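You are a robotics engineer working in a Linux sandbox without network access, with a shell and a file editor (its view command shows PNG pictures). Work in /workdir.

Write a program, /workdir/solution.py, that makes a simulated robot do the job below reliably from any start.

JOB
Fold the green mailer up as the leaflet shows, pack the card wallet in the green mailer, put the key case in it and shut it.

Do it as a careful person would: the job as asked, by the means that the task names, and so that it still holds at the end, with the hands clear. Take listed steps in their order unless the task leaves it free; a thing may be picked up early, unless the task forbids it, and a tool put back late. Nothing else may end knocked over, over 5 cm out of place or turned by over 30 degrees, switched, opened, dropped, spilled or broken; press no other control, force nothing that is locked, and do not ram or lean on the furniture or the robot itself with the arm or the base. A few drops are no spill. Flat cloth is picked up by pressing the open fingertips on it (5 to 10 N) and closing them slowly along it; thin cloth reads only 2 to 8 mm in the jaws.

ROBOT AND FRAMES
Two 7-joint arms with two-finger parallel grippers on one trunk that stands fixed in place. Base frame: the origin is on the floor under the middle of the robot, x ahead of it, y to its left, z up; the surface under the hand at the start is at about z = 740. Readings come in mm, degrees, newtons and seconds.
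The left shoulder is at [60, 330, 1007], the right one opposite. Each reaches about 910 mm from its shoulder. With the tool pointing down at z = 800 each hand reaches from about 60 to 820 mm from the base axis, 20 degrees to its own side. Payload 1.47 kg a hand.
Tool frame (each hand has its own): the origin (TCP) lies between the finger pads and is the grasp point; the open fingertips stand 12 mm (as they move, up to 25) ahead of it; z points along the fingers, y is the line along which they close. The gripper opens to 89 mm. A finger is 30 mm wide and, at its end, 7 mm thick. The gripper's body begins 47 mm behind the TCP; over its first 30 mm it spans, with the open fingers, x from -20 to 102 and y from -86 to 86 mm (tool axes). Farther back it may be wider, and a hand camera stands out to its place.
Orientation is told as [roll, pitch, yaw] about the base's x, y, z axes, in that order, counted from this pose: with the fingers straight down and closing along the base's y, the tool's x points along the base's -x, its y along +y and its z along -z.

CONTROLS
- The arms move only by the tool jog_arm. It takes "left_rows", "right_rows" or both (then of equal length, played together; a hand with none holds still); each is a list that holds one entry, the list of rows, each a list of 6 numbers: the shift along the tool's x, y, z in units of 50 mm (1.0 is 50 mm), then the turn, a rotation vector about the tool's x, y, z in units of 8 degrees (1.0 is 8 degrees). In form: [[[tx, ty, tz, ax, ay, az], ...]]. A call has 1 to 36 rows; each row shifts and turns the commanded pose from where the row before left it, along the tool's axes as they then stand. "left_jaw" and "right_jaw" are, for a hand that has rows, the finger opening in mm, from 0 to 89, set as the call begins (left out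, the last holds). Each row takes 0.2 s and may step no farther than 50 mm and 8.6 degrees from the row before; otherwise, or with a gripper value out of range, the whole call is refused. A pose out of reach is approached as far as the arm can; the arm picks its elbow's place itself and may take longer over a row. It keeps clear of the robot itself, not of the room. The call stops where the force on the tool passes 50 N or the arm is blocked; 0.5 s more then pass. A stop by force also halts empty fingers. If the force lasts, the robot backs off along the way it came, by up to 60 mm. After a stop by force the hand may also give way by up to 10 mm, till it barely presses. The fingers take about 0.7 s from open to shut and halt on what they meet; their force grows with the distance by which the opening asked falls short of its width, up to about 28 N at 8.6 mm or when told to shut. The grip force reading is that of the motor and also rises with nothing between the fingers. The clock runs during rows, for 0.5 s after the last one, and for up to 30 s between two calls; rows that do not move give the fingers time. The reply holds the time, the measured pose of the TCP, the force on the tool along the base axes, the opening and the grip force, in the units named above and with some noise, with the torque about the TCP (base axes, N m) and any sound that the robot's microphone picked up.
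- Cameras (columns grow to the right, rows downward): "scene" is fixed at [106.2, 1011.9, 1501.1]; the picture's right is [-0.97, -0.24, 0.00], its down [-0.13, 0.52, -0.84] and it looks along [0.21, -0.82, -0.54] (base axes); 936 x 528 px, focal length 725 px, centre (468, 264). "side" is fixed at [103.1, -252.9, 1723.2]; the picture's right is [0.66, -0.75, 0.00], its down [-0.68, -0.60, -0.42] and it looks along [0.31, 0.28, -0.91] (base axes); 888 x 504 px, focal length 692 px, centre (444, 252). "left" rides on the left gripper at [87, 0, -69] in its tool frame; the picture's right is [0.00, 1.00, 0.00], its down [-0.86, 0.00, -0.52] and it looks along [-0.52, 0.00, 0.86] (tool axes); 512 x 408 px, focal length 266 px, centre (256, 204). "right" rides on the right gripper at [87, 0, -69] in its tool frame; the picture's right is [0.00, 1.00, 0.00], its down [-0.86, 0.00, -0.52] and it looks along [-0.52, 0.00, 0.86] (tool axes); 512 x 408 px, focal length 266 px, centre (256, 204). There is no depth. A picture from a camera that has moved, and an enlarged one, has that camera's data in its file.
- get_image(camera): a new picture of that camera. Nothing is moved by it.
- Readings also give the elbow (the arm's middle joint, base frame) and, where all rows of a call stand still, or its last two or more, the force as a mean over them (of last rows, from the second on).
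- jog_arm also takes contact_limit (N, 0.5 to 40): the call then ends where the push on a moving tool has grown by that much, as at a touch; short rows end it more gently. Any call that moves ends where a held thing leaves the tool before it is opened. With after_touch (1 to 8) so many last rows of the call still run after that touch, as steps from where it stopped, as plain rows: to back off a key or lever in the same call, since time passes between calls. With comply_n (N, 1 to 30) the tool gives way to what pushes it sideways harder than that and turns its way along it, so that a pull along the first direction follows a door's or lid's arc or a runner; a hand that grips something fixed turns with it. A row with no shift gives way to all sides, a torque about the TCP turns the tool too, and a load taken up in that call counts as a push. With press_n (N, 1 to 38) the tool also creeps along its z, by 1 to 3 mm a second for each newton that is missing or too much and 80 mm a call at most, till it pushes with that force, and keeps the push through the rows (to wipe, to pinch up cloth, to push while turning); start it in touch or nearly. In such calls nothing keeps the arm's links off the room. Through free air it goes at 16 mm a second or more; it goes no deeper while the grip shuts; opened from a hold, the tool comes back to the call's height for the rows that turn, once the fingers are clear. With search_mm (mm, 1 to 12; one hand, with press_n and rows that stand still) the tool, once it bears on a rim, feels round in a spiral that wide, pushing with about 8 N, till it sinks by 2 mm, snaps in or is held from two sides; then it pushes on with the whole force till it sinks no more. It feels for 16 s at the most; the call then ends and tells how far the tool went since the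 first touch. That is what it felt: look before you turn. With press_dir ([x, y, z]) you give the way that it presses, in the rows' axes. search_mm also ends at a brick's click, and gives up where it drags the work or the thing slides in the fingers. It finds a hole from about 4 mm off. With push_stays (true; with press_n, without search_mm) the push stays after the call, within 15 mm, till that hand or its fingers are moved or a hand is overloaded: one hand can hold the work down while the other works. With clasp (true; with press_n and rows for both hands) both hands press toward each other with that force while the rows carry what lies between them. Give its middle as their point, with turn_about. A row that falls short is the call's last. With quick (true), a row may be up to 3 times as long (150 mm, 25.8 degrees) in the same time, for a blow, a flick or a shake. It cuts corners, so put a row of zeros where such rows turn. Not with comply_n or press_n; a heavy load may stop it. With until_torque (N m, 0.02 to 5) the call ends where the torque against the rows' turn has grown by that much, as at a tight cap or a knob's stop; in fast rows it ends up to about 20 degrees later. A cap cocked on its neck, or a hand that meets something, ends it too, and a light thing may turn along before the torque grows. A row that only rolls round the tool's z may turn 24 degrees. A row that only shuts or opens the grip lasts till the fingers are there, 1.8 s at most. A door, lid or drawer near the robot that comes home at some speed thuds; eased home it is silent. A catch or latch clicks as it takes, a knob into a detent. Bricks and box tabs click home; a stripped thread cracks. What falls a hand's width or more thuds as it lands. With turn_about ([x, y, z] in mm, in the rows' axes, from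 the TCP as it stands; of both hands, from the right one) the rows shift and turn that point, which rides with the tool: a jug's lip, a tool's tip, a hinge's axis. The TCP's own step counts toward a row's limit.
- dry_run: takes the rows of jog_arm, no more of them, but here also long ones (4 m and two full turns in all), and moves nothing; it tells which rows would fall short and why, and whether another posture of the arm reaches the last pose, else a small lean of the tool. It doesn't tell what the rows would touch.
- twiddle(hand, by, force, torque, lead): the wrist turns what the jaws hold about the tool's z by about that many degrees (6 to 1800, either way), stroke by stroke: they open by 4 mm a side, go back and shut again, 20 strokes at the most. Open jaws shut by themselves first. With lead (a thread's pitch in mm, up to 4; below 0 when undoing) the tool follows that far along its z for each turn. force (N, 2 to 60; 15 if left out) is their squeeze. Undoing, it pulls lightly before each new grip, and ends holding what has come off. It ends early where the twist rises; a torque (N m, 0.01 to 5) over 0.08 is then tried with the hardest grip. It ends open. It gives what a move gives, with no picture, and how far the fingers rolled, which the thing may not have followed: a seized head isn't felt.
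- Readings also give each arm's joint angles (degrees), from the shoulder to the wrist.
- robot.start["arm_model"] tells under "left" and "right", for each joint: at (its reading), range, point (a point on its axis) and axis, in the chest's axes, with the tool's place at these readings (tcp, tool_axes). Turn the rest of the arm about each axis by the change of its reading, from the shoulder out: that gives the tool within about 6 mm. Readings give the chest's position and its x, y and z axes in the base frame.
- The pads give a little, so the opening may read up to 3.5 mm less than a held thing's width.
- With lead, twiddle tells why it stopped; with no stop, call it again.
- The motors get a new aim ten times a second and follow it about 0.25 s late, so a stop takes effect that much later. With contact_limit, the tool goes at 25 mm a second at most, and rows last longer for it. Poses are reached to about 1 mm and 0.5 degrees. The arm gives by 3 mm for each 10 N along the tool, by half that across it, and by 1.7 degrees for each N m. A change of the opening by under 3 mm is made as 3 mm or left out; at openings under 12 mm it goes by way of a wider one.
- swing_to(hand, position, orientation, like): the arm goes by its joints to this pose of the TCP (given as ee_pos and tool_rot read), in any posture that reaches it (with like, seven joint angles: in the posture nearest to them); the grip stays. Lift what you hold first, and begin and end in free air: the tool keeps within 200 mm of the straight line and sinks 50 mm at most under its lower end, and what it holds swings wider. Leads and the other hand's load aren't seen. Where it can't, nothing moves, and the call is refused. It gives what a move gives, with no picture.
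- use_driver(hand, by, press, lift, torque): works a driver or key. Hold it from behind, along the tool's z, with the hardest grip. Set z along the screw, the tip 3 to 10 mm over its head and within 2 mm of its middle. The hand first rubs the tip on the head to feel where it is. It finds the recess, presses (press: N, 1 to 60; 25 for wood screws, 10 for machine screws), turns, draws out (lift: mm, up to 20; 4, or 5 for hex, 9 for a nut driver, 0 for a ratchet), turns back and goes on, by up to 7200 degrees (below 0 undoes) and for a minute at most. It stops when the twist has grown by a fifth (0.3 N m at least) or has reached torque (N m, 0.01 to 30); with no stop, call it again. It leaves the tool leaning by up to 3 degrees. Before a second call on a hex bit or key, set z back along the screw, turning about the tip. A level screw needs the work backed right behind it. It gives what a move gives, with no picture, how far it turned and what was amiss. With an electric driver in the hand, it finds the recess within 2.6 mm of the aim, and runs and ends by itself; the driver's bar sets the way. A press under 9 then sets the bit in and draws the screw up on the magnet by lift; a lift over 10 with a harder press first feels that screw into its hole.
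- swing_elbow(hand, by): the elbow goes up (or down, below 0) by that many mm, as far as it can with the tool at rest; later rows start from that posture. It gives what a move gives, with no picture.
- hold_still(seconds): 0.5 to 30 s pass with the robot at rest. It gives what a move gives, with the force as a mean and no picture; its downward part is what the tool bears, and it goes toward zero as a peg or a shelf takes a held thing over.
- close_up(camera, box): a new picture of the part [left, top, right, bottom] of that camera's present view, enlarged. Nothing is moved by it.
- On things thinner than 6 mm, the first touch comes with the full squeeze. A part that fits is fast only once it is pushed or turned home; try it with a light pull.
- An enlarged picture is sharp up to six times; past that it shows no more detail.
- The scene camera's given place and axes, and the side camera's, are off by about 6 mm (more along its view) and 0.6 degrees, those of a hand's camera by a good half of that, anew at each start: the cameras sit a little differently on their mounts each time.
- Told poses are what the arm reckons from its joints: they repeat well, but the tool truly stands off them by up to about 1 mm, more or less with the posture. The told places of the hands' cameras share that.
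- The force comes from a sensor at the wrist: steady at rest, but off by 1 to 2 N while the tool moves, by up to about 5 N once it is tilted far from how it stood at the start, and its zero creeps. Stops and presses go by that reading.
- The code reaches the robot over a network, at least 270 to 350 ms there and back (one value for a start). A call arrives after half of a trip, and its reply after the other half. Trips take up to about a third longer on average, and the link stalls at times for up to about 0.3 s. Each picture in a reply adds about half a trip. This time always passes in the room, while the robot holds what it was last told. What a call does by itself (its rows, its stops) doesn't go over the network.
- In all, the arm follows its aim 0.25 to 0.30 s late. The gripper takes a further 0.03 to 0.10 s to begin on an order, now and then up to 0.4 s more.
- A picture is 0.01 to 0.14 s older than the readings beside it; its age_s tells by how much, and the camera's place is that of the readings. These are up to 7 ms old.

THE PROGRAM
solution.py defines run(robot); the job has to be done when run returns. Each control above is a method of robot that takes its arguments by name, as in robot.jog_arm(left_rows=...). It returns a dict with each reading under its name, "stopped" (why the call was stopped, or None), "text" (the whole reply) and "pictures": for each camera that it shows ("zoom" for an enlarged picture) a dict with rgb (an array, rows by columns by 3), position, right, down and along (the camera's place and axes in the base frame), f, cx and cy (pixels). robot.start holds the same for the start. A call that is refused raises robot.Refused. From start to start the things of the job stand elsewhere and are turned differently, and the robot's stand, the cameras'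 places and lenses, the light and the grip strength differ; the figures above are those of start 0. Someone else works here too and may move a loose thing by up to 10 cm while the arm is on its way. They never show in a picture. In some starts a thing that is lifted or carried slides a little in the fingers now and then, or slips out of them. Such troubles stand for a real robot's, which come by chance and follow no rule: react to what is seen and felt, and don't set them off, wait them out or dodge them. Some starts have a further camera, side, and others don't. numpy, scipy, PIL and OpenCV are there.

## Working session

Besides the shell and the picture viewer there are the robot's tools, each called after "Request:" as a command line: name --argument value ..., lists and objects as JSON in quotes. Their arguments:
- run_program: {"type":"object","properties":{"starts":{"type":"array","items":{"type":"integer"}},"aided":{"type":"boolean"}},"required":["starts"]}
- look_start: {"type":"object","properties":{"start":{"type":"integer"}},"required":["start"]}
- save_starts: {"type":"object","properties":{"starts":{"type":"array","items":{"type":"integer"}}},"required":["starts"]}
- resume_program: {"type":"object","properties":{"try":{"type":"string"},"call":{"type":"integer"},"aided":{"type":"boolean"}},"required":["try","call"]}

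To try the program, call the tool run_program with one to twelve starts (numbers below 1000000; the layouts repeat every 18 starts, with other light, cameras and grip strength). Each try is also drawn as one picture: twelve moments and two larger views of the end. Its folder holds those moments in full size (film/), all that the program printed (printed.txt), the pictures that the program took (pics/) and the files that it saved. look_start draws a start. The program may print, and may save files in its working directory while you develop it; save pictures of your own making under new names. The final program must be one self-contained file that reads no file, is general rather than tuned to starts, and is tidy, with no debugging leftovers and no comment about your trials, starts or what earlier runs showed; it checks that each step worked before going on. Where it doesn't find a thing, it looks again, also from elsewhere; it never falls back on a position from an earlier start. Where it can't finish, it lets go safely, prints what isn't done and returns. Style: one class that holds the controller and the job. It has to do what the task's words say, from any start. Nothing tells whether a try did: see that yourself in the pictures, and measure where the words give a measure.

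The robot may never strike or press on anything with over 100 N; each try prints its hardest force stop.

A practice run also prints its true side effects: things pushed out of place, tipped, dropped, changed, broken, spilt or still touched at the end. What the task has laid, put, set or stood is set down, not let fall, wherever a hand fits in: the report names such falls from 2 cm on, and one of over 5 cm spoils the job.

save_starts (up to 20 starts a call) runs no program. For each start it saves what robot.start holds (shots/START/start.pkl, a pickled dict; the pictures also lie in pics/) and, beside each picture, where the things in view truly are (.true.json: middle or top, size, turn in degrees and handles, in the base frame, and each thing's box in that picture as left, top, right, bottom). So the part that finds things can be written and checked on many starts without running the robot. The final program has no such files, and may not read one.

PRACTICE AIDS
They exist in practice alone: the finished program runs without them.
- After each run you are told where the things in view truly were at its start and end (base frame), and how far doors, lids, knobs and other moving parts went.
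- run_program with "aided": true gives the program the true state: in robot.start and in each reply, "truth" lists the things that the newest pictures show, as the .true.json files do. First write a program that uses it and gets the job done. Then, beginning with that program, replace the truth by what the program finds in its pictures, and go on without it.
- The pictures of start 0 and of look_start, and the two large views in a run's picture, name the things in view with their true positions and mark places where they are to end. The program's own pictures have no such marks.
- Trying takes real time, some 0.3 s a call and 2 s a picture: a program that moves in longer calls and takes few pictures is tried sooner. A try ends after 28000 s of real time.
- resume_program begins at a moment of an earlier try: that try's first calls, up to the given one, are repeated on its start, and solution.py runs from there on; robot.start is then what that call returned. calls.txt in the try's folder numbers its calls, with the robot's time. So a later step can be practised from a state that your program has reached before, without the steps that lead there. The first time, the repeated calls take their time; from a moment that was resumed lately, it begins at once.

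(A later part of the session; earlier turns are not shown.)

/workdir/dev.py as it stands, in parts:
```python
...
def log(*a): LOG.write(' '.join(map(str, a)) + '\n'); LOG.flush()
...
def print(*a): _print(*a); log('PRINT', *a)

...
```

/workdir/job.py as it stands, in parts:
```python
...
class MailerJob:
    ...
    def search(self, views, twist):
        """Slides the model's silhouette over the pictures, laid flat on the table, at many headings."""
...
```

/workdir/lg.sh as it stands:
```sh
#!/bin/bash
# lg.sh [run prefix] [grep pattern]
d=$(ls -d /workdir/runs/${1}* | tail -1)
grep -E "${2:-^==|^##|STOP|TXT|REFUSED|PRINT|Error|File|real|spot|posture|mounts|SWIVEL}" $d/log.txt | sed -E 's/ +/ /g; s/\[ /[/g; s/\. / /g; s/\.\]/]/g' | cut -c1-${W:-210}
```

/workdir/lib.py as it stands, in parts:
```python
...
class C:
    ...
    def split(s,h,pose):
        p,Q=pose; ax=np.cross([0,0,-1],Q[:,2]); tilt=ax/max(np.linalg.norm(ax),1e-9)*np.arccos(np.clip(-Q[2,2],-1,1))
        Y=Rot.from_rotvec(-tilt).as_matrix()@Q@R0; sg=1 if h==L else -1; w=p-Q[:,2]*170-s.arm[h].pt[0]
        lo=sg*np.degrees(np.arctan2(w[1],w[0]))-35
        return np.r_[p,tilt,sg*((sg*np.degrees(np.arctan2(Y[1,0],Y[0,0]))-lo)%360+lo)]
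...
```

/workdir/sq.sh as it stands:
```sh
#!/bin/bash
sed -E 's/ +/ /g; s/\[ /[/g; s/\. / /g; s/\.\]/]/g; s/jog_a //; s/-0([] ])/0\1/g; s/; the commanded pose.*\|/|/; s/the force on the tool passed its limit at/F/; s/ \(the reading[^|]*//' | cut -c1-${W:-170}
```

```bash
cd /workdir && W=200 ./lg.sh 061_start50 '^==|^##|STOP|PRINT|MOVED|SWIVEL'; python3 rolls.py 061 
```

```text
== survey @10: [416.9 -27.2 -12.8] err[-1.1 -2.2 0.2] share0.86
## lift_front ({1: 'left', -1: 'right'}, (-30, 25))
== look @27: [410.9 -21.9 -13.3] err[-1.1 -1.9 -0.3] F15/19 lw-3/0 share0.78
## crease_front ({1: 'left', -1: 'right'}, (-30, 25))
== look @46: [405.1 -17.2 -13.8] err[0.1 -1.2 0.2] F87 lfe-10/-13 lw-3/0 rfe-12 share0.80
## lift_lid ([-1, 1],)
== look @67: [405 -15.3 -13.9] err[-0 -1.3 0.1] F87 L13 lfe-10/-13 lw-3/0 rfe-12 rw-3/-0 share0.81
## raise_back ([-1, 1],)
== look @86: [404.5 -13.7 -14 ] err[-0.5 -1.7 -0 ] F87 B29/31 L22/20 lfe-10/-13 rfe-12 share0.84
## sweep_back ([-1, 1],)
97 jog_a t284 l[-7.2 -165.6 67.4]F[-0 0 0]w70 r[150.7 6.6 212 ]F[0 0 0]w0 STOP stopped in row 4 (left hand): the held thing left the tool; the commanded pose is now the |
== look @103: [403.5 -13.2 -13.8] err[-0.5 -1.2 0.2] F87 B68/69 L25/22 lfe-10/-13 rfe-12 share0.88
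## crease_back ([-1, 1],)
== look @124: [401.7 -10.9 -13.9] err[-0.3 -0.9 0.1] F87 B84 L-30/-27 lfe-10/-13 lbe-16/-14 lw-2/0 rfe-12 rbe-16/-14 share0.88
## slide ({1: 'left', -1: 'right'}, [(np.float64(441.67023399884425), np.float64(-20.949389524517546), np.float64(2.082099809309094))], (90, -90))
 MOVED mailer [40 -10 0]
== look @139: [442 -20.5 2.3] err[0 -1.5 0.3] F87 B82/80 L-31/-28 lfe-10/-13 lbe-16/-14 lw-2/0 rfe-12 rbe-16/-14 share0.77
## fold_ear ([1], [-1])
== look @156: [439.8 -21.7 2.3] err[-0.2 -1.7 0.3] F79 B81 L-31/-28 lfe90 lbe-16/-14 lw-2/0 rfe-12 rbe-16/-14 share0.88
## fold_ear ([1], [1])
 MOVED mailer [-20 -13 0]
 MOVED card wallet [-7 25 0] to [568 200 748] 2.0
165 jog_a t498 l[52.9 139.2 14.9]F[-0 1 1]w0 STOP stopped in row 16 (right hand): the force on the tool passed its limit at 57 N (the readin | B33 box[-22 -13]18
PRINT while trying to fold the ears in: stopped in row 16 (right hand): the force on the tool passed its limit at 57 N (the readings are from after the stop); the commanded pose is now the measured on
== look @173: [417.7 -37.7 20.4] err[-0.3 -1.7 0.4] F79 B77/34 L-36/-28 lfe90 lbe-22/-4 lw-19/-0 rfe-12 rbe-16/-4 rw-10/1 share0.56
## fold_ear ([1], [1])
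== look @190: [414.4 -40.3 20.2] err[0.4 -2.3 0.2] F79 B26 L-28 lfe90 lbe-8/-3 lw-3/-0 rfe-12 rbe-16/-3 rw-3/1 share0.76
## fold_ear ([1], [1])
== look @207: [411.1 -42.7 20 ] err[0.1 -1.7 -0 ] F79 B23 L-27 lfe90 lbe-6/-2 rfe-12 rbe-16/-2 share0.79
## fold_ear ([1], [1])
== look @224: [408.2 -44.3 19.9] err[0.2 -1.3 -0.1] F78 B23 L-27 lfe90 lbe-5/-2 rfe-12 rbe-16/-2 share0.77
PRINT could not fold the ears in; not done: the ears, the side walls, packing the card wallet and the key case, shutting the mailer
37 roll r F79B78: 6:F88B86 8:F88B86 11:F88B86f3 14:5/4f-1 15:5/4f-1 20:85/80f1
37 clic r F88B86: 91/90f24**
37 roll l F88B87: 6:F88B87 8:F88B87 11:F88B87f-1 14:5/4f0 15:5/4f0 20:83/83f1**
37 clic l F88B87: 89/91f14
39 roll l F79B77: 6:F88B85 8:F88B85 11:F88B85f0 14:6/5f1 15:6/5f1 20:86/80f1
39 clic l F88B85: 89/91f18**
39 roll r F88B87: 6:F88B87 8:F88B87 11:F88B87f1 14:6/5f0 15:6/5f0 20:89/74f0
39 clic r F88B87: 90/91f20**
40 roll l F81B78: 6:F88B86 8:F88B86 11:F88B86f-1 14:5/4f0 15:5/4f0 20:88/76f0
40 clic l F88B86: 90/90f20**
40 roll r F88B88: 6:F88B88 8:F88B88 11:F88B88f2 14:5/4f1 15:5/4f1 20:90/74f1
40 clic r F88B88: 92/88f18**
41 roll r F80B76: 6:F88B84 8:F88B84 11:F88B84f2 14:5/4f1 15:5/4f1 20:88/75f1
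41 roll r F88B84: 6:F88B84 8:F88B84 11:F88B84f10 14:52/45f1 15:52/45f1 20:84/83f0
41 clic r F88B84: 88/93f20**
41 roll l F88B87: 6:F88B87 8:F88B87 11:F88B87f-1 14:5/4f0 15:5/4f0 20:86/80f0
41 clic l F88B87: 93/87f20**
44 roll l F79B76: 6:F88B84 8:F88B84 11:F88B84f1 14:6/5f2 15:6/5f2 20:84/84f0
44 roll l F88B84: 6:F88B84 8:F88B84 11:F88B84f2 14:48/54f2 15:48/54f2 20:77/92f0
44 clic l F88B84: 86/94f19**
44 roll r F88B86: 6:F88B86 8:F88B86 11:F88B86f2 14:6/4f0 15:6/4f0 20:86/79f1
44 clic r F88B86: 88/93f20**
45 roll l F80B78: 6:F88B84 8:F88B84 11:F88B84f-1 14:7/6f1 15:7/6f0 20:91/71f2
45 roll l F88B84: 6:F88B84 8:F88B84 11:F88B84f0 14:54/41f0 15:54/41f0 20:84/82f0
45 clic l F88B84: 89/91f20**
45 roll r F88B87: 6:F88B87 8:F88B87 11:F88B87f5 14:5/4f0 15:5/4f0 20:88/76f1
45 clic r F88B87: 93/87f21**
46 roll l F80B75: 6:F88B83 8:F88B83 11:F88B83f0 14:5/4f1 15:5/4f1 20:88/74f1
46 roll l F88B83: 6:F88B83 8:F88B83 11:F88B83f0 14:52/44f0 15:52/44f0 20:81/86f0
46 clic l F88B83: 87/94f20**
46 roll r F88B87: 6:F88B87 8:F88B87 11:F88B87f2 14:5/4f1 15:5/4f1 20:84/82f2
46 clic r F88B87: 93/88f18**
47 roll l F81B76: 6:F88B84 8:F88B84 11:F88B84f0 14:5/4f1 15:5/4f1 20:89/73f2
47 roll l F88B84: 6:F88B84 8:F88B84 11:F88B84f1 14:52/43f1 15:52/43f1 20:83/84f0
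47 clic l F88B84: 91/90f20**
47 roll r F88B87: 6:F88B87 8:F88B87 11:F88B87f2 14:6/4f1 15:6/4f0 20:89/75f1
47 clic r F88B87: 89/91f19**
52 roll r F80B77: 6:F88B83 8:F88B83 11:F88B83f2 14:5/4f1 15:5/4f0 20:73/100f3
52 roll r F88B81: 6:F88B83 8:F88B83 11:F90B85f10 14:42/64f0 15:42/64f0 20:66/106f-1
52 roll r F88B83: 6:F88B83 8:F88B83 11:F90B85f10 14:43/66f0 15:43/66f0 20:64/104f0
53 roll l F81B77: 6:F88B83 8:F88B83 11:F88B83f-1 14:5/4f0 15:5/4f0 20:82/85f0
53 clic l F88B83: 81/98f19**
53 roll r F88B88: 6:F88B88 8:F88B88 11:F88B88f2 14:6/5f1 15:6/5f0 20:83/84f1**
53 clic r F88B88: 93/87f22
```

```bash
cd /workdir && sed -i 's/if o and not t\[.name.\].startswith(.green mailer .) and/if o and t["name"] in ITEMS and/' dev.py && awk '/== look @156/{on=1} /== look @173/{on=0} on' runs/061_start50/log.txt | W=200 ./sq.sh; grep -E "^\((15[6-9]|16[0-6])," runs/061_start50/joints.txt | cut -c1-150; ls runs/061_start37/pics | tail -70 | grep png | tr '\n' ' '
```

```text
== look @156: [439.8 -21.7 2.3] err[-0.2 -1.7 0.3] F79 B81 L-31/-28 lfe90 lbe-16/-14 lw-2/0 rfe-12 rbe-16/-14 share0.88
## fold_ear ([1], [1])
157 swing t477 r[-13.3 -156 276.2]F[0 0 0]w0 |
158 swing t482 l[101.4 141.1 281.1]F[0 1 0]w0 |
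159 t484 r[-7.9 -34.4 176.2]F[0 -1 0]w0 |
160 t486 r[-7.8 -34.4 13.2]F[0 -1 0]w0 |
161 t488 r[-7.8 -34.3 5.3]F[0 -1 1]w0 |
162 t490 r[-7.5 -34.4 4.8]F[-4 -2 33]w0 |
163 t492 l[101.5 131.4 111.9]F[2 3 4]w0 | lw-6 B90 L-46
164 t494 l[106.7 127.4 19.4]F[13 10 9]w0 | lbe-2 lw-1 B26 rbe-2
 MOVED mailer [-20 -13 0]
 MOVED card wallet [-7 25 0] to [568 200 748] 2.0
165 t498 l[52.9 139.2 14.9]F[0 1 1]w0 STOP stopped in row 16 (right hand): F 57 N (the readin | B33 box[-22 -13]18
PRINT while trying to fold the ears in: stopped in row 16 (right hand): F 57 N
166 t502 l[48.2 185.9 282.3]F[0 1 0]w0 r[-20.6 -155.4 274.4]F[0 -1 0]w0 | L-28 box[-22 -13]18
167 swing t507 l[11.7 140.3 313.4]F[-1 0 0]w0 | box[-22 -13]18
168 swing t514 r[0.8 -140.1 313.2]F[0 0 0]w0 | box[-22 -13]18
169 hold_ t515 | box[-22 -13]18
170 close t0 | box[-22 -13]18
171 close t0 | box[-22 -13]18
172 get_i t0 | box[-17 -20]17
173 get_i t0 | box[-17 -20]17
(157, 'right', [15.4, -20.8, 1.5, 127.6, 9.9, 67.1, 123.2], [17.0, -20.7, 0.1, 127.4, 9.4, 67.1, 123.6])
(158, 'left', [-68.6, 45.7, 96.9, 109.9, -11.1, 61.7, -146.9], [-68.9, 44.7, 96.5, 109.9, -9.6, 61.6, -148.0])
(159, 'right', [20.3, -6.0, 12.9, 130.5, 10.4, 47.4, 136.4], [20.9, -6.2, 12.2, 130.8, 10.7, 47.2, 136.2])
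(160, 'right', [21.4, 14.4, 13.1, 138.7, 9.5, 19.0, 134.7], [21.3, 14.2, 13.2, 138.8, 9.9, 19.0, 134.5])
(161, 'right', [21.6, 15.7, 12.9, 138.7, 9.4, 17.6, 134.8], [21.3, 15.7, 13.1, 138.8, 9.7, 17.5, 134.4])
(162, 'right', [22.2, 15.6, 12.5, 139.4, 9.2, 16.0, 135.0], [21.3, 16.9, 13.2, 139.6, 9.9, 15.6, 134.1])
(163, 'left', [-59.9, 53.5, 77.8, 121.7, -20.7, 41.1, -151.5], [-59.6, 52.5, 77.5, 121.9, -19.4, 40.9, -152.2])
(164, 'left', [-51.3, 58.8, 64.4, 121.6, -25.5, 30.0, -153.9], [-50.6, 59.4, 64.2, 122.7, -26.7, 29.7, -153.0])
(165, 'left', [-60.8, 54.6, 63.9, 140.5, -31.8, 10.9, -153.8], [-40.5, 46.2, 57.0, 142.8, -28.1, -3.7, -144.9])
(166, 'left', [-93.8, 54.1, 113.4, 131.7, -16.7, 51.7, -146.0], [-93.9, 53.8, 113.4, 131.7, -16.4, 51.6, -146.3])
(166, 'right', [15.5, -21.9, 2.2, 128.5, 9.0, 67.5, 124.6], [15.8, -21.6, 2.0, 128.0, 8.7, 67.9, 124.9])
368_right.png 370_left.png 372_left.png 374_right.png 376_left.png 378_right.png 379_scene.png 383_zoom.png 384_zoom.png 385_left.png 386_right.png 387_left.png 388_right.png 390_left.png 392_left.png 394_right.png 396_left.png 398_right.png 399_scene.png 403_zoom.png 404_zoom.png 405_left.png 406_right.png 407_left.png 408_right.png 410_left.png 412_left.png 414_right.png 416_left.png 418_right.png 419_scene.png 423_zoom.png 424_zoom.png 425_left.png 426_right.png 
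```

```bash
cd /workdir && for s in 45 52; do echo == $s; awk '/## +roll_side/{n++} n==1' runs/061_start$s/log.txt | grep -vE "get_i|close|swing|MOVED [ltp]" | W=190 ./sq.sh | sed -n 8,32p; done
```

```text
== 45
214 t675 r[1.4 -87.8 6.8]F[0 0 0]w3 |
 MOVED mailer [0 -1 40]
215 t678 r[1.5 -87.6 36.3]F[0 0 -1]w3 |
216 t680 l[-8.2 237.7 109.8]F[0 0 0]w0 |
217 t683 l[-8.4 198.1 24.3]F[0 -1 0]w0 |
 MOVED mailer [0 0 -40]
218 t686 l[-8 190.7 31 ]F[0 0 -1]w0 r[1.6 -87.5 6.7]F[0 -1 1]w3 | lo19 lt8 li7
219 t688 r[1.4 -87.4 5.5]F[0 -1 0]w14 | ro5 rfe94 rbe94 lo11 lt4 li4 box[1 -6]-0
220 t694 r[1.4 -87.5 5.8]F[0 -1 0]w4 | ro1 rfe93 lo18 lt7 li6
221 t698 l[-8.7 106.2 83.5]F[0 1 1]w0 | lo79
222 t700 l[-8.2 123 66.5]F[0 1 0]w48 |
223 t706 l[-7 70 33.3]F[1 0 5]w52 | lbe90 lo90 lt88 li32
224 t708 l[-5.8 69.6 18.7]F[1 3 8]w54 | lt91 li40
225 t710 l[-6.5 73.3 17.5]F[2 0 5]w47 | li71
226 t712 l[-6.7 76.9 17.6]F[2 -2 4]w47 | rfe89 rbe89
227 t713 l[-7.3 81.3 17.8]F[3 -3 2]w47 | rfe84 rbe84 box[-2 6]1
228 t715 l[-6.6 84.1 17.8]F[2 -3 4]w47 | rfe81 rbe80 box[-2 9]1
229 t716 l[-6.6 84.3 17.7]F[2 -3 4]w46 | box[-2 9]1
230 t719 l[-6.3 83.4 17.8]F[0 -2 0]w46 | box[-1 8]1
231 t720 l[-18.8 86.7 83 ]F[0 -1 1]w25 STOP stopped in row 3 (left hand): the held thing left the tool| lbe86 rfe90 rbe90 lo51 lt55 li41
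232 t722 l[-17.3 87.4 83.1]F[0 0 1]w24 | lo56 lt58
233 t723 r[1.5 -87.7 5.6]F[0 0 0]w24 |
234 t726 l[-19.1 159.5 276.1]F[0 0 1]w24 r[2.7 -159.1 274.9]F[0 0 0]w24 | lo51 lt54
237 hold_ t738 |
== look @239: [451.1 -55.3 -1 ] err[0.1 0.7 0 ] F84 B83 L-32 lfe90 lbe86 lo52 lt45/54 li45/41 rfe91/90 rbe88 share0.72
== 52
215 t682 l[0.2 -86.8 7.7]F[0 0 0]w3 |
 MOVED mailer [0 0 40]
216 t685 l[0.8 -86.4 36.9]F[0 0 -1]w3 |
217 t687 r[-8.1 237.3 109.1]F[0 0 0]w0 |
218 t690 r[-7.5 198 24.7]F[0 0 0]w0 |
 MOVED mailer [0 0 -39]
219 t693 l[0.8 -86.7 7.7]F[0 -1 2]w3 r[-6.7 191.1 31.3]F[0 1 0]w0 | rt8 ri7 ro19
220 t696 l[0.6 -86.4 6.2]F[0 -1 1]w14 | rt4 ri4 ro11 lfe98 lo4 lbe98 box[0 -7]0
221 t698 l[0.6 -86.6 6.4]F[0 -1 0]w3 | rt8 ri7 ro19 lfe91 B81 lo1 lbe91
222 t702 r[-7.2 106.2 83.1]F[1 1 1]w0 | rt5 ri4 ro81
223 t704 r[-6 122.8 67 ]F[0 1 0]w47 |
224 t710 r[-5 71.5 34.6]F[1 3 8]w52 | rt77 ri41 rbe93 ro90
225 t712 r[-3.8 70.7 18.7]F[2 6 10]w53 | ri57
226 t714 r[-4.5 75.6 17.7]F[2 2 7]w45 | rt75 ri95 rbe90
227 t716 r[-5.4 77.3 17.7]F[3 -1 5]w45 | rt73 ri100
228 t718 r[-5.4 80.1 17.8]F[3 -4 3]w44 | lfe89 lbe88 box[-2 3]-1
229 t719 r[-5.7 82.6 17.7]F[2 -6 3]w44 | box[-3 6]-1
230 t726 r[-5.6 83 17.7]F[2 -5 3]w44 | ri106 box[-3 6]-1
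231 t733 r[-5 81 18]F[1 -3 0]w43 | ri108 box[-3 4]-1
232 t735 r[-16.9 86.5 81.2]F[0 0 0]w24 STOP stopped in row 3 (right hand): the held thing left the tool| rt42 ri64 rbe88 ro51 lfe90 lbe90
233 t736 r[-17.5 87.3 83.3]F[0 0 0]w24 |
234 t738 l[0.4 -86.9 6.1]F[0 0 0]w24 |
235 t740 l[0.7 -160.2 275.1]F[0 0 0]w24 r[-18.2 159.6 275.2]F[0 0 0]w24 |
238 hold_ t746 |
== look @240: [440.7 12.5 0.8] err[0.7 0.5 -0.2] F84 B82/81 L-36/-33 lfe91 lbe89 lw-2 rfe89 rbe88 rw-4/-1 ro50 rt45/42 ri45/64 share0.69
```

```bash
cd /workdir && cat > rolls.py <<'E'
import sys,re,glob
for d in sorted(sum((glob.glob('runs/'+a+'*') for a in sys.argv[1:]),[])):
    A={}; on=False; out=''
    for l in open(d+'/log.txt'):
        if l.startswith('##') or l.startswith('real'):
            if out: print(out)
            on='roll_side' in l or 'click_side' in l; k=None; out=''
            if on: side='l' if '[1]' in l else 'r'; out=f"{d[5:8]}/{d.split('start')[1]} {l.split()[1][:4]} {side} o{A.get(side+'o',0)}:"
        if '|' in l and l[0].isdigit():
            for n,v in re.findall(r' ([A-Za-z]{1,3})(-?\d+)(?= |$)',l.split('|')[-1].rstrip()): A[n]=int(v)
            if on and 'jog_a' in l:
                m=re.search(' '+side+r'\[([^\]]*)\]F\[([^\]]*)\]w(\d+)',l); c='*'*l.count('click')
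                if m and 'roll' in out[:14]:
                    P,F,w=[float(x) for x in m[1].split()],[float(x) for x in m[2].split()],int(m[3])
                    if k is None and w>44 and P[2]<80: k=0; out+=f" F{A.get('F')}B{A.get('B')} e{A.get(side+'fe')},{A.get(side+'be')}"
                    if k is not None:
                        if k in(1,2,3,4,7): out+=f" |{A.get(side+'t',0)}/{A.get(side+'i',0)} w{w} f{F[1]:.0f},{F[2]:.0f}"
                        k+=1
                elif m and c: out+=f" f{m[2].split()[2]}"
                out+=c
E
python3 rolls.py 057 061 | grep roll | sed 's/-0/0/g'
```

```text
057/19 roll r o0: F88B86 e92,88 |99/30 w48 f0,1 |99/42 w48 f0,1 |99/49 w38 f-1,0 |99/59 w28 f-1,-1 |70/110 w9 f0,4
057/19 roll l o0: F88B86 e91,90 |99/29 w48 f0,2 |99/40 w48 f-1,1 |99/49 w38 f-1,0 |99/60 w28 f-1,0 |71/108 w9 f0,4
057/20 roll l o0: F90B85 e93,89 |97/33 w48 f0,2 |97/41 w49 f-1,1 |97/52 w37 f0,-1 |97/62 w28 f0,-1 |70/110 w9 f0,3
057/20 roll r o0: F90B87 e91,89 |99/28 w48 f0,2 |99/39 w49 f0,1 |99/50 w38 f2,0 |99/59 w28 f1,0 |70/108 w9 f2,4
057/24 roll r o0: F87B92 e90,89 |69/25 w53 f7,12 |69/27 w54 f8,11 |72/33 w46 f4,6 |73/33 w43 f0,6 |84/26 w38 f-2,10
057/24 roll r o51: F88B83 e90,89 |95/34 w48 f-1,1 |95/44 w48 f0,2 |95/52 w37 f0,0 |95/60 w28 f-1,0 |71/110 w9 f1,5
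057/24 roll l o1: F88B84 e91,89 |91/41 w48 f-1,3 |91/51 w48 f-1,2 |91/59 w38 f-2,1 |91/69 w28 f-2,0 |70/110 w9 f-3,2
057/25 roll r o0: F88B83 e91,88 |92/39 w48 f-1,1 |92/49 w48 f-1,1 |92/56 w38 f-2,0 |92/65 w28 f-2,0 |72/110 w9 f-1,3
057/25 roll l o0: F88B87 e90,88 |99/29 w48 f1,2 |99/40 w48 f0,0 |99/49 w38 f0,0 |99/60 w28 f0,0 |72/108 w9 f1,3
057/30 roll l o0: F88B84 e92,90 |92/39 w48 f0,2 |92/48 w48 f-1,1 |92/55 w38 f-1,0 |92/65 w28 f-1,0 |70/110 w9 f1,4
057/30 roll r o0: F88B87 e89,89 |99/27 w48 f0,2 |99/39 w48 f0,1 |99/50 w37 f1,0 |99/59 w28 f0,-1 |72/108 w9 f1,4
057/33 roll r o0: F88B84 e90,89 |94/38 w48 f0,2 |94/46 w48 f-1,1 |94/55 w38 f-1,1 |94/64 w28 f-1,0 |79/100 w10 f1,0**
057/33 roll l o0: F88B88 e92,88 |99/30 w48 f-1,2 |99/41 w48 f-2,1 |99/51 w36 f-2,0 |99/60 w28 f-3,0 |71/109 w9 f-1,3
057/36 roll r o0: F88B86 e92,88 |98/32 w48 f-1,2 |98/42 w48 f-2,1 |98/53 w37 f-1,0 |98/62 w28 f-1,0 |72/108 w9 f0,3
057/36 roll l o0: F88B88 e91,90 |99/30 w48 f0,2 |99/42 w48 f0,1 |99/50 w37 f-1,0 |99/59 w28 f-1,0 |72/108 w9 f0,3
061/37 roll r o0: F88B86 e89,91 |97/35 w50 f0,4 |97/43 w48 f0,1 |97/53 w38 f1,0 |97/61 w28 f0,0 |71/109 w10 f0,3
061/37 roll l o1: F88B87 e91,88 |100/31 w50 f-1,4 |96/44 w48 f1,3 |98/52 w36 f-2,0 |98/62 w27 f-3,0** |81/99 w10 f-1,0
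061/39 roll l o0: F88B85 e91,87 |91/39 w48 f0,2 |91/47 w48 f-1,1 |91/57 w38 f-1,0 |91/66 w28 f-1,0 |70/109 w9 f0,3
061/39 roll r o1: F88B87 e90,88 |99/28 w48 f0,2 |99/40 w48 f-1,1 |99/49 w38 f-2,0 |99/59 w28 f-2,0 |72/108 w9 f1,3
061/40 roll l o0: F88B86 e91,90 |96/33 w48 f-1,2 |96/44 w48 f-1,1 |96/52 w38 f-2,0 |96/62 w28 f-1,0 |71/110 w9 f0,3
061/40 roll r o1: F88B88 e90,87 |99/30 w48 f-1,2 |99/39 w48 f0,1 |99/49 w39 f0,0 |99/59 w28 f0,0 |70/110 w10 f0,4
061/41 roll r o0: F88B84 e90,89 |88/33 w51 f2,7 |88/53 w52 f5,9 |88/75 w46 f1,5 |88/75 w46 f-2,2 |88/75 w46 f-6,2
061/41 roll r o51: F88B84 e90,89 |73/58 w48 f1,1 |76/62 w49 f3,2 |80/70 w38 f3,0 |84/74 w29 f2,0 |72/108 w9 f3,1
061/41 roll l o1: F88B87 e90,89 |100/32 w50 f-1,3 |100/44 w48 f1,2 |100/51 w38 f-1,-1 |100/62 w27 f0,0 |72/108 w9 f1,2
061/44 roll l o0: F88B84 e92,91 |84/42 w51 f1,5 |84/60 w52 f3,6 |84/83 w46 f1,3 |84/84 w46 f-2,1 |84/84 w46 f-6,0
061/44 roll l o52: F88B84 e90,89 |65/68 w48 f1,0 |68/70 w48 f1,1 |72/79 w37 f2,0 |77/83 w27 f1,-1 |70/108 w9 f2,0
061/44 roll r o0: F88B86 e89,89 |99/29 w48 f0,2 |99/39 w48 f-1,1 |99/50 w38 f0,0 |99/61 w28 f0,0 |69/109 w9 f2,3
061/45 roll l o0: F88B84 e90,86 |88/32 w52 f0,5 |91/40 w54 f3,8 |91/71 w47 f0,5 |91/71 w47 f-2,4 |91/71 w46 f-3,4
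061/45 roll l o51: F88B84 e90,86 |68/66 w48 f0,1 |77/64 w48 f0,1 |82/69 w38 f-1,0 |87/73 w28 f-2,0 |70/110 w9 f-2,1
061/45 roll r o1: F88B87 e90,89 |99/28 w48 f0,2 |99/40 w48 f0,1 |99/50 w39 f1,0 |99/60 w28 f2,0 |71/110 w9 f1,3
061/46 roll l o0: F88B83 e89,89 |88/32 w52 f3,8 |88/55 w52 f5,8 |88/74 w46 f1,5 |88/74 w46 f-2,2 |88/74 w46 f-7,3
061/46 roll l o51: F88B83 e89,89 |74/58 w48 f1,1 |77/62 w48 f3,1 |81/69 w37 f3,0 |83/76 w28 f3,0 |70/110 w9 f4,1
061/46 roll r o1: F88B87 e90,90 |99/30 w48 f-1,3 |99/41 w48 f-2,1 |99/50 w38 f-2,1 |99/61 w27 f-1,1 |70/110 w9 f-1,4
061/47 roll l o0: F88B84 e90,90 |89/29 w52 f1,7 |89/48 w54 f5,9 |89/73 w47 f2,6 |89/73 w47 f-1,3 |89/73 w47 f-6,2
061/47 roll l o51: F88B84 e90,90 |69/65 w48 f0,1 |77/63 w48 f0,0 |82/69 w38 f0,0 |87/72 w28 f-1,0 |70/110 w9 f0,1
061/47 roll r o1: F88B87 e90,89 |99/30 w47 f0,2 |99/41 w48 f-1,1 |99/50 w38 f-1,0 |99/59 w28 f-2,0 |70/109 w9 f0,3
061/52 roll r o0: F88B81 e90,89 |77/41 w52 f3,8 |77/57 w53 f6,10 |75/95 w45 f2,7 |73/100 w45 f-1,5 |73/106 w44 f-5,3
061/52 roll r o51: F88B83 e90,88 |51/83 w48 f0,0 |54/83 w49 f0,1 |54/94 w38 f0,0 |62/99 w27 f1,0 |69/111 w9 f2,0
061/52 roll r o51: F88B83 e90,88 |48/87 w48 f0,0 |53/85 w48 f0,1 |53/96 w38 f0,0 |61/100 w26 f1,0 |67/113 w9 f0,0
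061/52 roll r o52: F88B83 e90,88 |52/82 w48 f0,1 |52/84 w48 f1,1 |54/96 w38 f2,0 |60/100 w28 f1,0 |66/113 w9 f2,0
061/53 roll l o0: F88B83 e89,89 |86/45 w51 f-1,4 |86/65 w48 f1,3 |86/65 w38 f-1,0 |86/74 w28 f-1,-1 |69/109 w9 f-2,0
061/53 roll r o0: F88B88 e88,90 |99/29 w48 f0,2 |99/40 w48 f0,1 |99/49 w38 f-1,0 |99/60 w28 f-1,0 |79/102 w9 f-1,0**
```

```bash
cd /workdir && awk '/## +roll_side/{n++} n==2' runs/061_start52/log.txt | grep -vE "get_i|close|swing|MOVED [ltp]" | W=190 ./sq.sh | sed -n 12,32p; awk '/## +roll_side/{n++} n==2' runs/061_start44/log.txt | grep -vE "get_i|close|swing|MOVED [ltp]" | W=190 ./sq.sh | sed -n 17,30p
```

```text
252 t780 r[-7.7 198.4 24.9]F[0 -1 0]w0 |
 MOVED mailer [0 0 -35]
253 t783 l[2.2 -86 10.6]F[-4 -1 10]w3 r[-8.2 191.3 31.5]F[0 0 0]w0 | B85 F90
254 t785 l[2.4 -86.2 10.3]F[0 0 0]w14 | B83 F88
255 t788 l[2.4 -86.2 10.6]F[0 0 0]w3 |
256 t792 r[-7.8 106.7 83.8]F[0 0 0]w0 |
257 t793 r[-7 123 67.1]F[0 0 0]w48 |
258 t800 r[-7.4 71.7 30.8]F[0 0 0]w48 | rt51 ri83 ro85
259 t802 r[-7.6 69.4 13.9]F[0 0 1]w49 | rt54 ro89
260 t803 r[-7.7 74.1 13.5]F[0 0 0]w38 | ri94
261 t805 r[-7.9 79.2 13.6]F[0 1 0]w27 | rt62 ri99
262 t807 r[-8.1 83.9 13.9]F[0 2 -1]w16 | rt66 ri106
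263 t808 r[-7.5 87.4 13.8]F[-1 2 0]w9 | rt69 ri111
264 t815 r[-7.5 87.4 13.8]F[-1 2 0]w9 |
265 t817 r[-7.7 86.4 14 ]F[0 -1 0]w24 | rt66 ri102
266 t818 r[-17.8 87.7 83.5]F[0 0 0]w24 | rt43 ri66 ro51
267 t820 l[2.6 -86.3 10.5]F[0 0 0]w24 |
268 t823 l[3.7 -161.5 270.4]F[0 0 0]w24 r[-19.4 159.6 275.6]F[0 0 0]w24 |
271 hold_ t832 |
== look @273: [440.4 11.3 0.9] err[0.4 0.3 -0.1] F84/88 B82 L-33 lfe91 lbe89 rfe89 rbe88 ro50 rt45/43 ri45/66 share0.61
255 t758 l[-9.6 106.8 83.2]F[1 0 2]w0 |
256 t760 l[-7.9 123 66.5]F[1 0 2]w48 |
257 t766 l[-9 72.5 30.5]F[1 1 0]w48 | li68 lt65 lo86
258 t768 l[-9 70.2 13.3]F[1 1 1]w48 | li70 lt68 lo89
259 t770 l[-9.3 74.7 13 ]F[1 2 0]w37 | li79 lt72
260 t771 l[-9.4 79.7 12.9]F[1 1 -1]w27 | li83 lt77
261 t773 l[-9.2 84.3 13.1]F[1 2 0]w19 | li92
262 t775 l[-8.8 88.1 13.4]F[1 2 0]w11 | li108 lt70
263 t776 l[-8.9 88.3 13.2]F[1 2 0]w9 |
264 t778 l[-9.4 87.4 13 ]F[1 0 0]w24 |
265 t780 l[-19 87.8 82.4]F[1 0 0]w24 |
266 t782 r[3 -86.1 11.9]F[0 0 0]w24 | rfe89
267 t784 l[-19.3 160.7 275.5]F[1 0 0]w24 r[3 -162.1 269.4]F[0 0 0]w24 |
270 hold_ t793 |
```

```bash
cd /workdir; cat > t20.py <<'E'
import sys,re,glob,collections
D=collections.defaultdict(lambda:collections.defaultdict(list)); FF=collections.defaultdict(list)
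for d in sorted(sum((glob.glob('runs/'+a+'*') for a in sys.argv[1:]),[])):
    A={}; name=None; tag=d.split('start')[1]
    for l in open(d+'/log.txt'):
        if l.startswith('##'):
            name=l.split()[1]; n=re.findall(r'\[(-?1)\]',l); side='lr'[n[0]=='-1'] if n else None
            if name=='fold_ear': name+=n[1]
            A0=dict(A); k=0
        if '|' in l and l[0].isdigit() and name:
            if 'jog_a' in l: k+=1
            for n,v in re.findall(r' ([A-Za-z]{1,3})(-?\d+)(?= |$)',l.split('|')[-1].rstrip()):
                A[n]=int(v); m=n if n[0] not in 'lr' or not side else ('s' if n[0]==side else 'o')+n[1:]
                if abs(A[n]-A0.get(n,0))>=6: D[name][m].append((A[n]-A0.get(n,0),tag,k))
            b=re.search(r'box\[([^\]]*)\](-?\d+)',l)
            if b: D[name]['box'].append((round(max(abs(float(x)) for x in b[1].split())),tag,k))
for name,X in D.items():
    print(name,' '.join(f"{m}[{len({t for _,t,_ in v})}]:"+','.join(f"{a:+d}@{t}.{k}" for a,t,k in dict.fromkeys([min(v),max(v)]) if m!='box' or a==max(v)[0]) for m,v in X.items()))
E
python3 t20.py 057 061
```

```text
lift_front F[18]:+17@25.9,+55@24.8 box[18]:+7@52.10
crease_front F[18]:+61@24.10,+129@46.9 lfe[18]:-39@20.9,-13@53.10 rfe[18]:-39@20.9,-13@53.10 box[18]:+7@50.11
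lift_lid rw[9]:+13@30.10,+14@52.10 L[18]:+11@25.10,+42@41.10 lw[9]:+12@47.10,+15@41.10 box[5]:+3@30.12,+3@50.12
raise_back L[18]:+6@30.9,+39@47.8 B[18]:+28@20.9,+78@52.8 box[5]:+3@19.10,+3@50.10
sweep_back L[18]:+16@52.6,+25@20.6 B[18]:+37@20.7,+92@45.6
crease_back L[18]:-90@20.10,-48@52.11 B[18]:+11@52.12,+85@20.10 rbe[18]:-49@40.10,-13@53.11 lbe[18]:-49@40.10,-13@53.11 box[7]:+4@44.13
fold_ear-1 sfe[18]:+62@25.7,+175@20.7 F[18]:-9@37.8,-6@52.7 box[5]:+4@44.9
fold_ear1 L[11]:-20@19.5,-6@52.9 B[17]:-58@50.6,+11@19.5 sw[7]:-24@19.6,-6@50.5 sbe[18]:+12@50.6,+177@40.7 box[8]:+22@50.8 obe[1]:+12@50.6
roll_side B[17]:+6@45.6,+16@24.11 F[17]:+6@24.4,+13@46.4 st[17]:+6@19.12,+100@41.13 si[17]:+6@37.10,+110@46.18 so[17]:+7@24.13,+90@53.16 box[13]:+9@45.22 oi[1]:-6@24.20 obe[6]:-9@45.21,+8@52.12 ofe[3]:-10@45.21,+6@52.12
click_side st[16]:+8@37.3,+18@30.3 si[16]:-17@30.3,-8@44.3 box[11]:+4@46.5
stroke box[12]:+4@53.10
stand_lid L[13]:+36@41.7,+61@40.6 lw[13]:-26@30.6,-8@33.7
fold_wing L[12]:-7@20.3,-6@46.3 sw[13]:+89@33.7,+172@40.6 box[10]:+4@53.2
fold_tuck L[13]:-39@20.8,-6@41.11 T[13]:+40@20.8,+106@40.9 B[1]:-7@24.8
shut_lid L[13]:+44@24.7,+99@53.16 T[13]:+9@25.10,+55@36.13
slide B[6]:-8@24.4,-6@47.4 box[1]:+3@37.4,+3@37.6
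```

```bash
cd /workdir && python3 - <<'E'
import cv2,numpy as np,glob
a=[cv2.imread(f) for f in ['runs/061_start37/pics/385_left.png','runs/061_start37/pics/386_right.png','runs/061_start37/pics/390_left.png']]
L=sorted(glob.glob('runs/061_start44/pics/*_[lr]*.png')); print([f[-14:] for f in L[-13:]])
b=[cv2.imread(f) for f in (L[-11],L[-10],L[-7])]
cv2.imwrite('/tmp/a.png',cv2.resize(np.vstack([np.hstack(a),np.hstack(b)]),None,fx=1.25,fy=1.25))
E
```

```text
['s/424_left.png', '/426_right.png', 's/433_left.png', '/434_right.png', 's/435_left.png', '/436_right.png', 's/438_left.png', 's/440_left.png', '/442_right.png', 's/444_left.png', '/446_right.png', 's/453_left.png', '/454_right.png']
```

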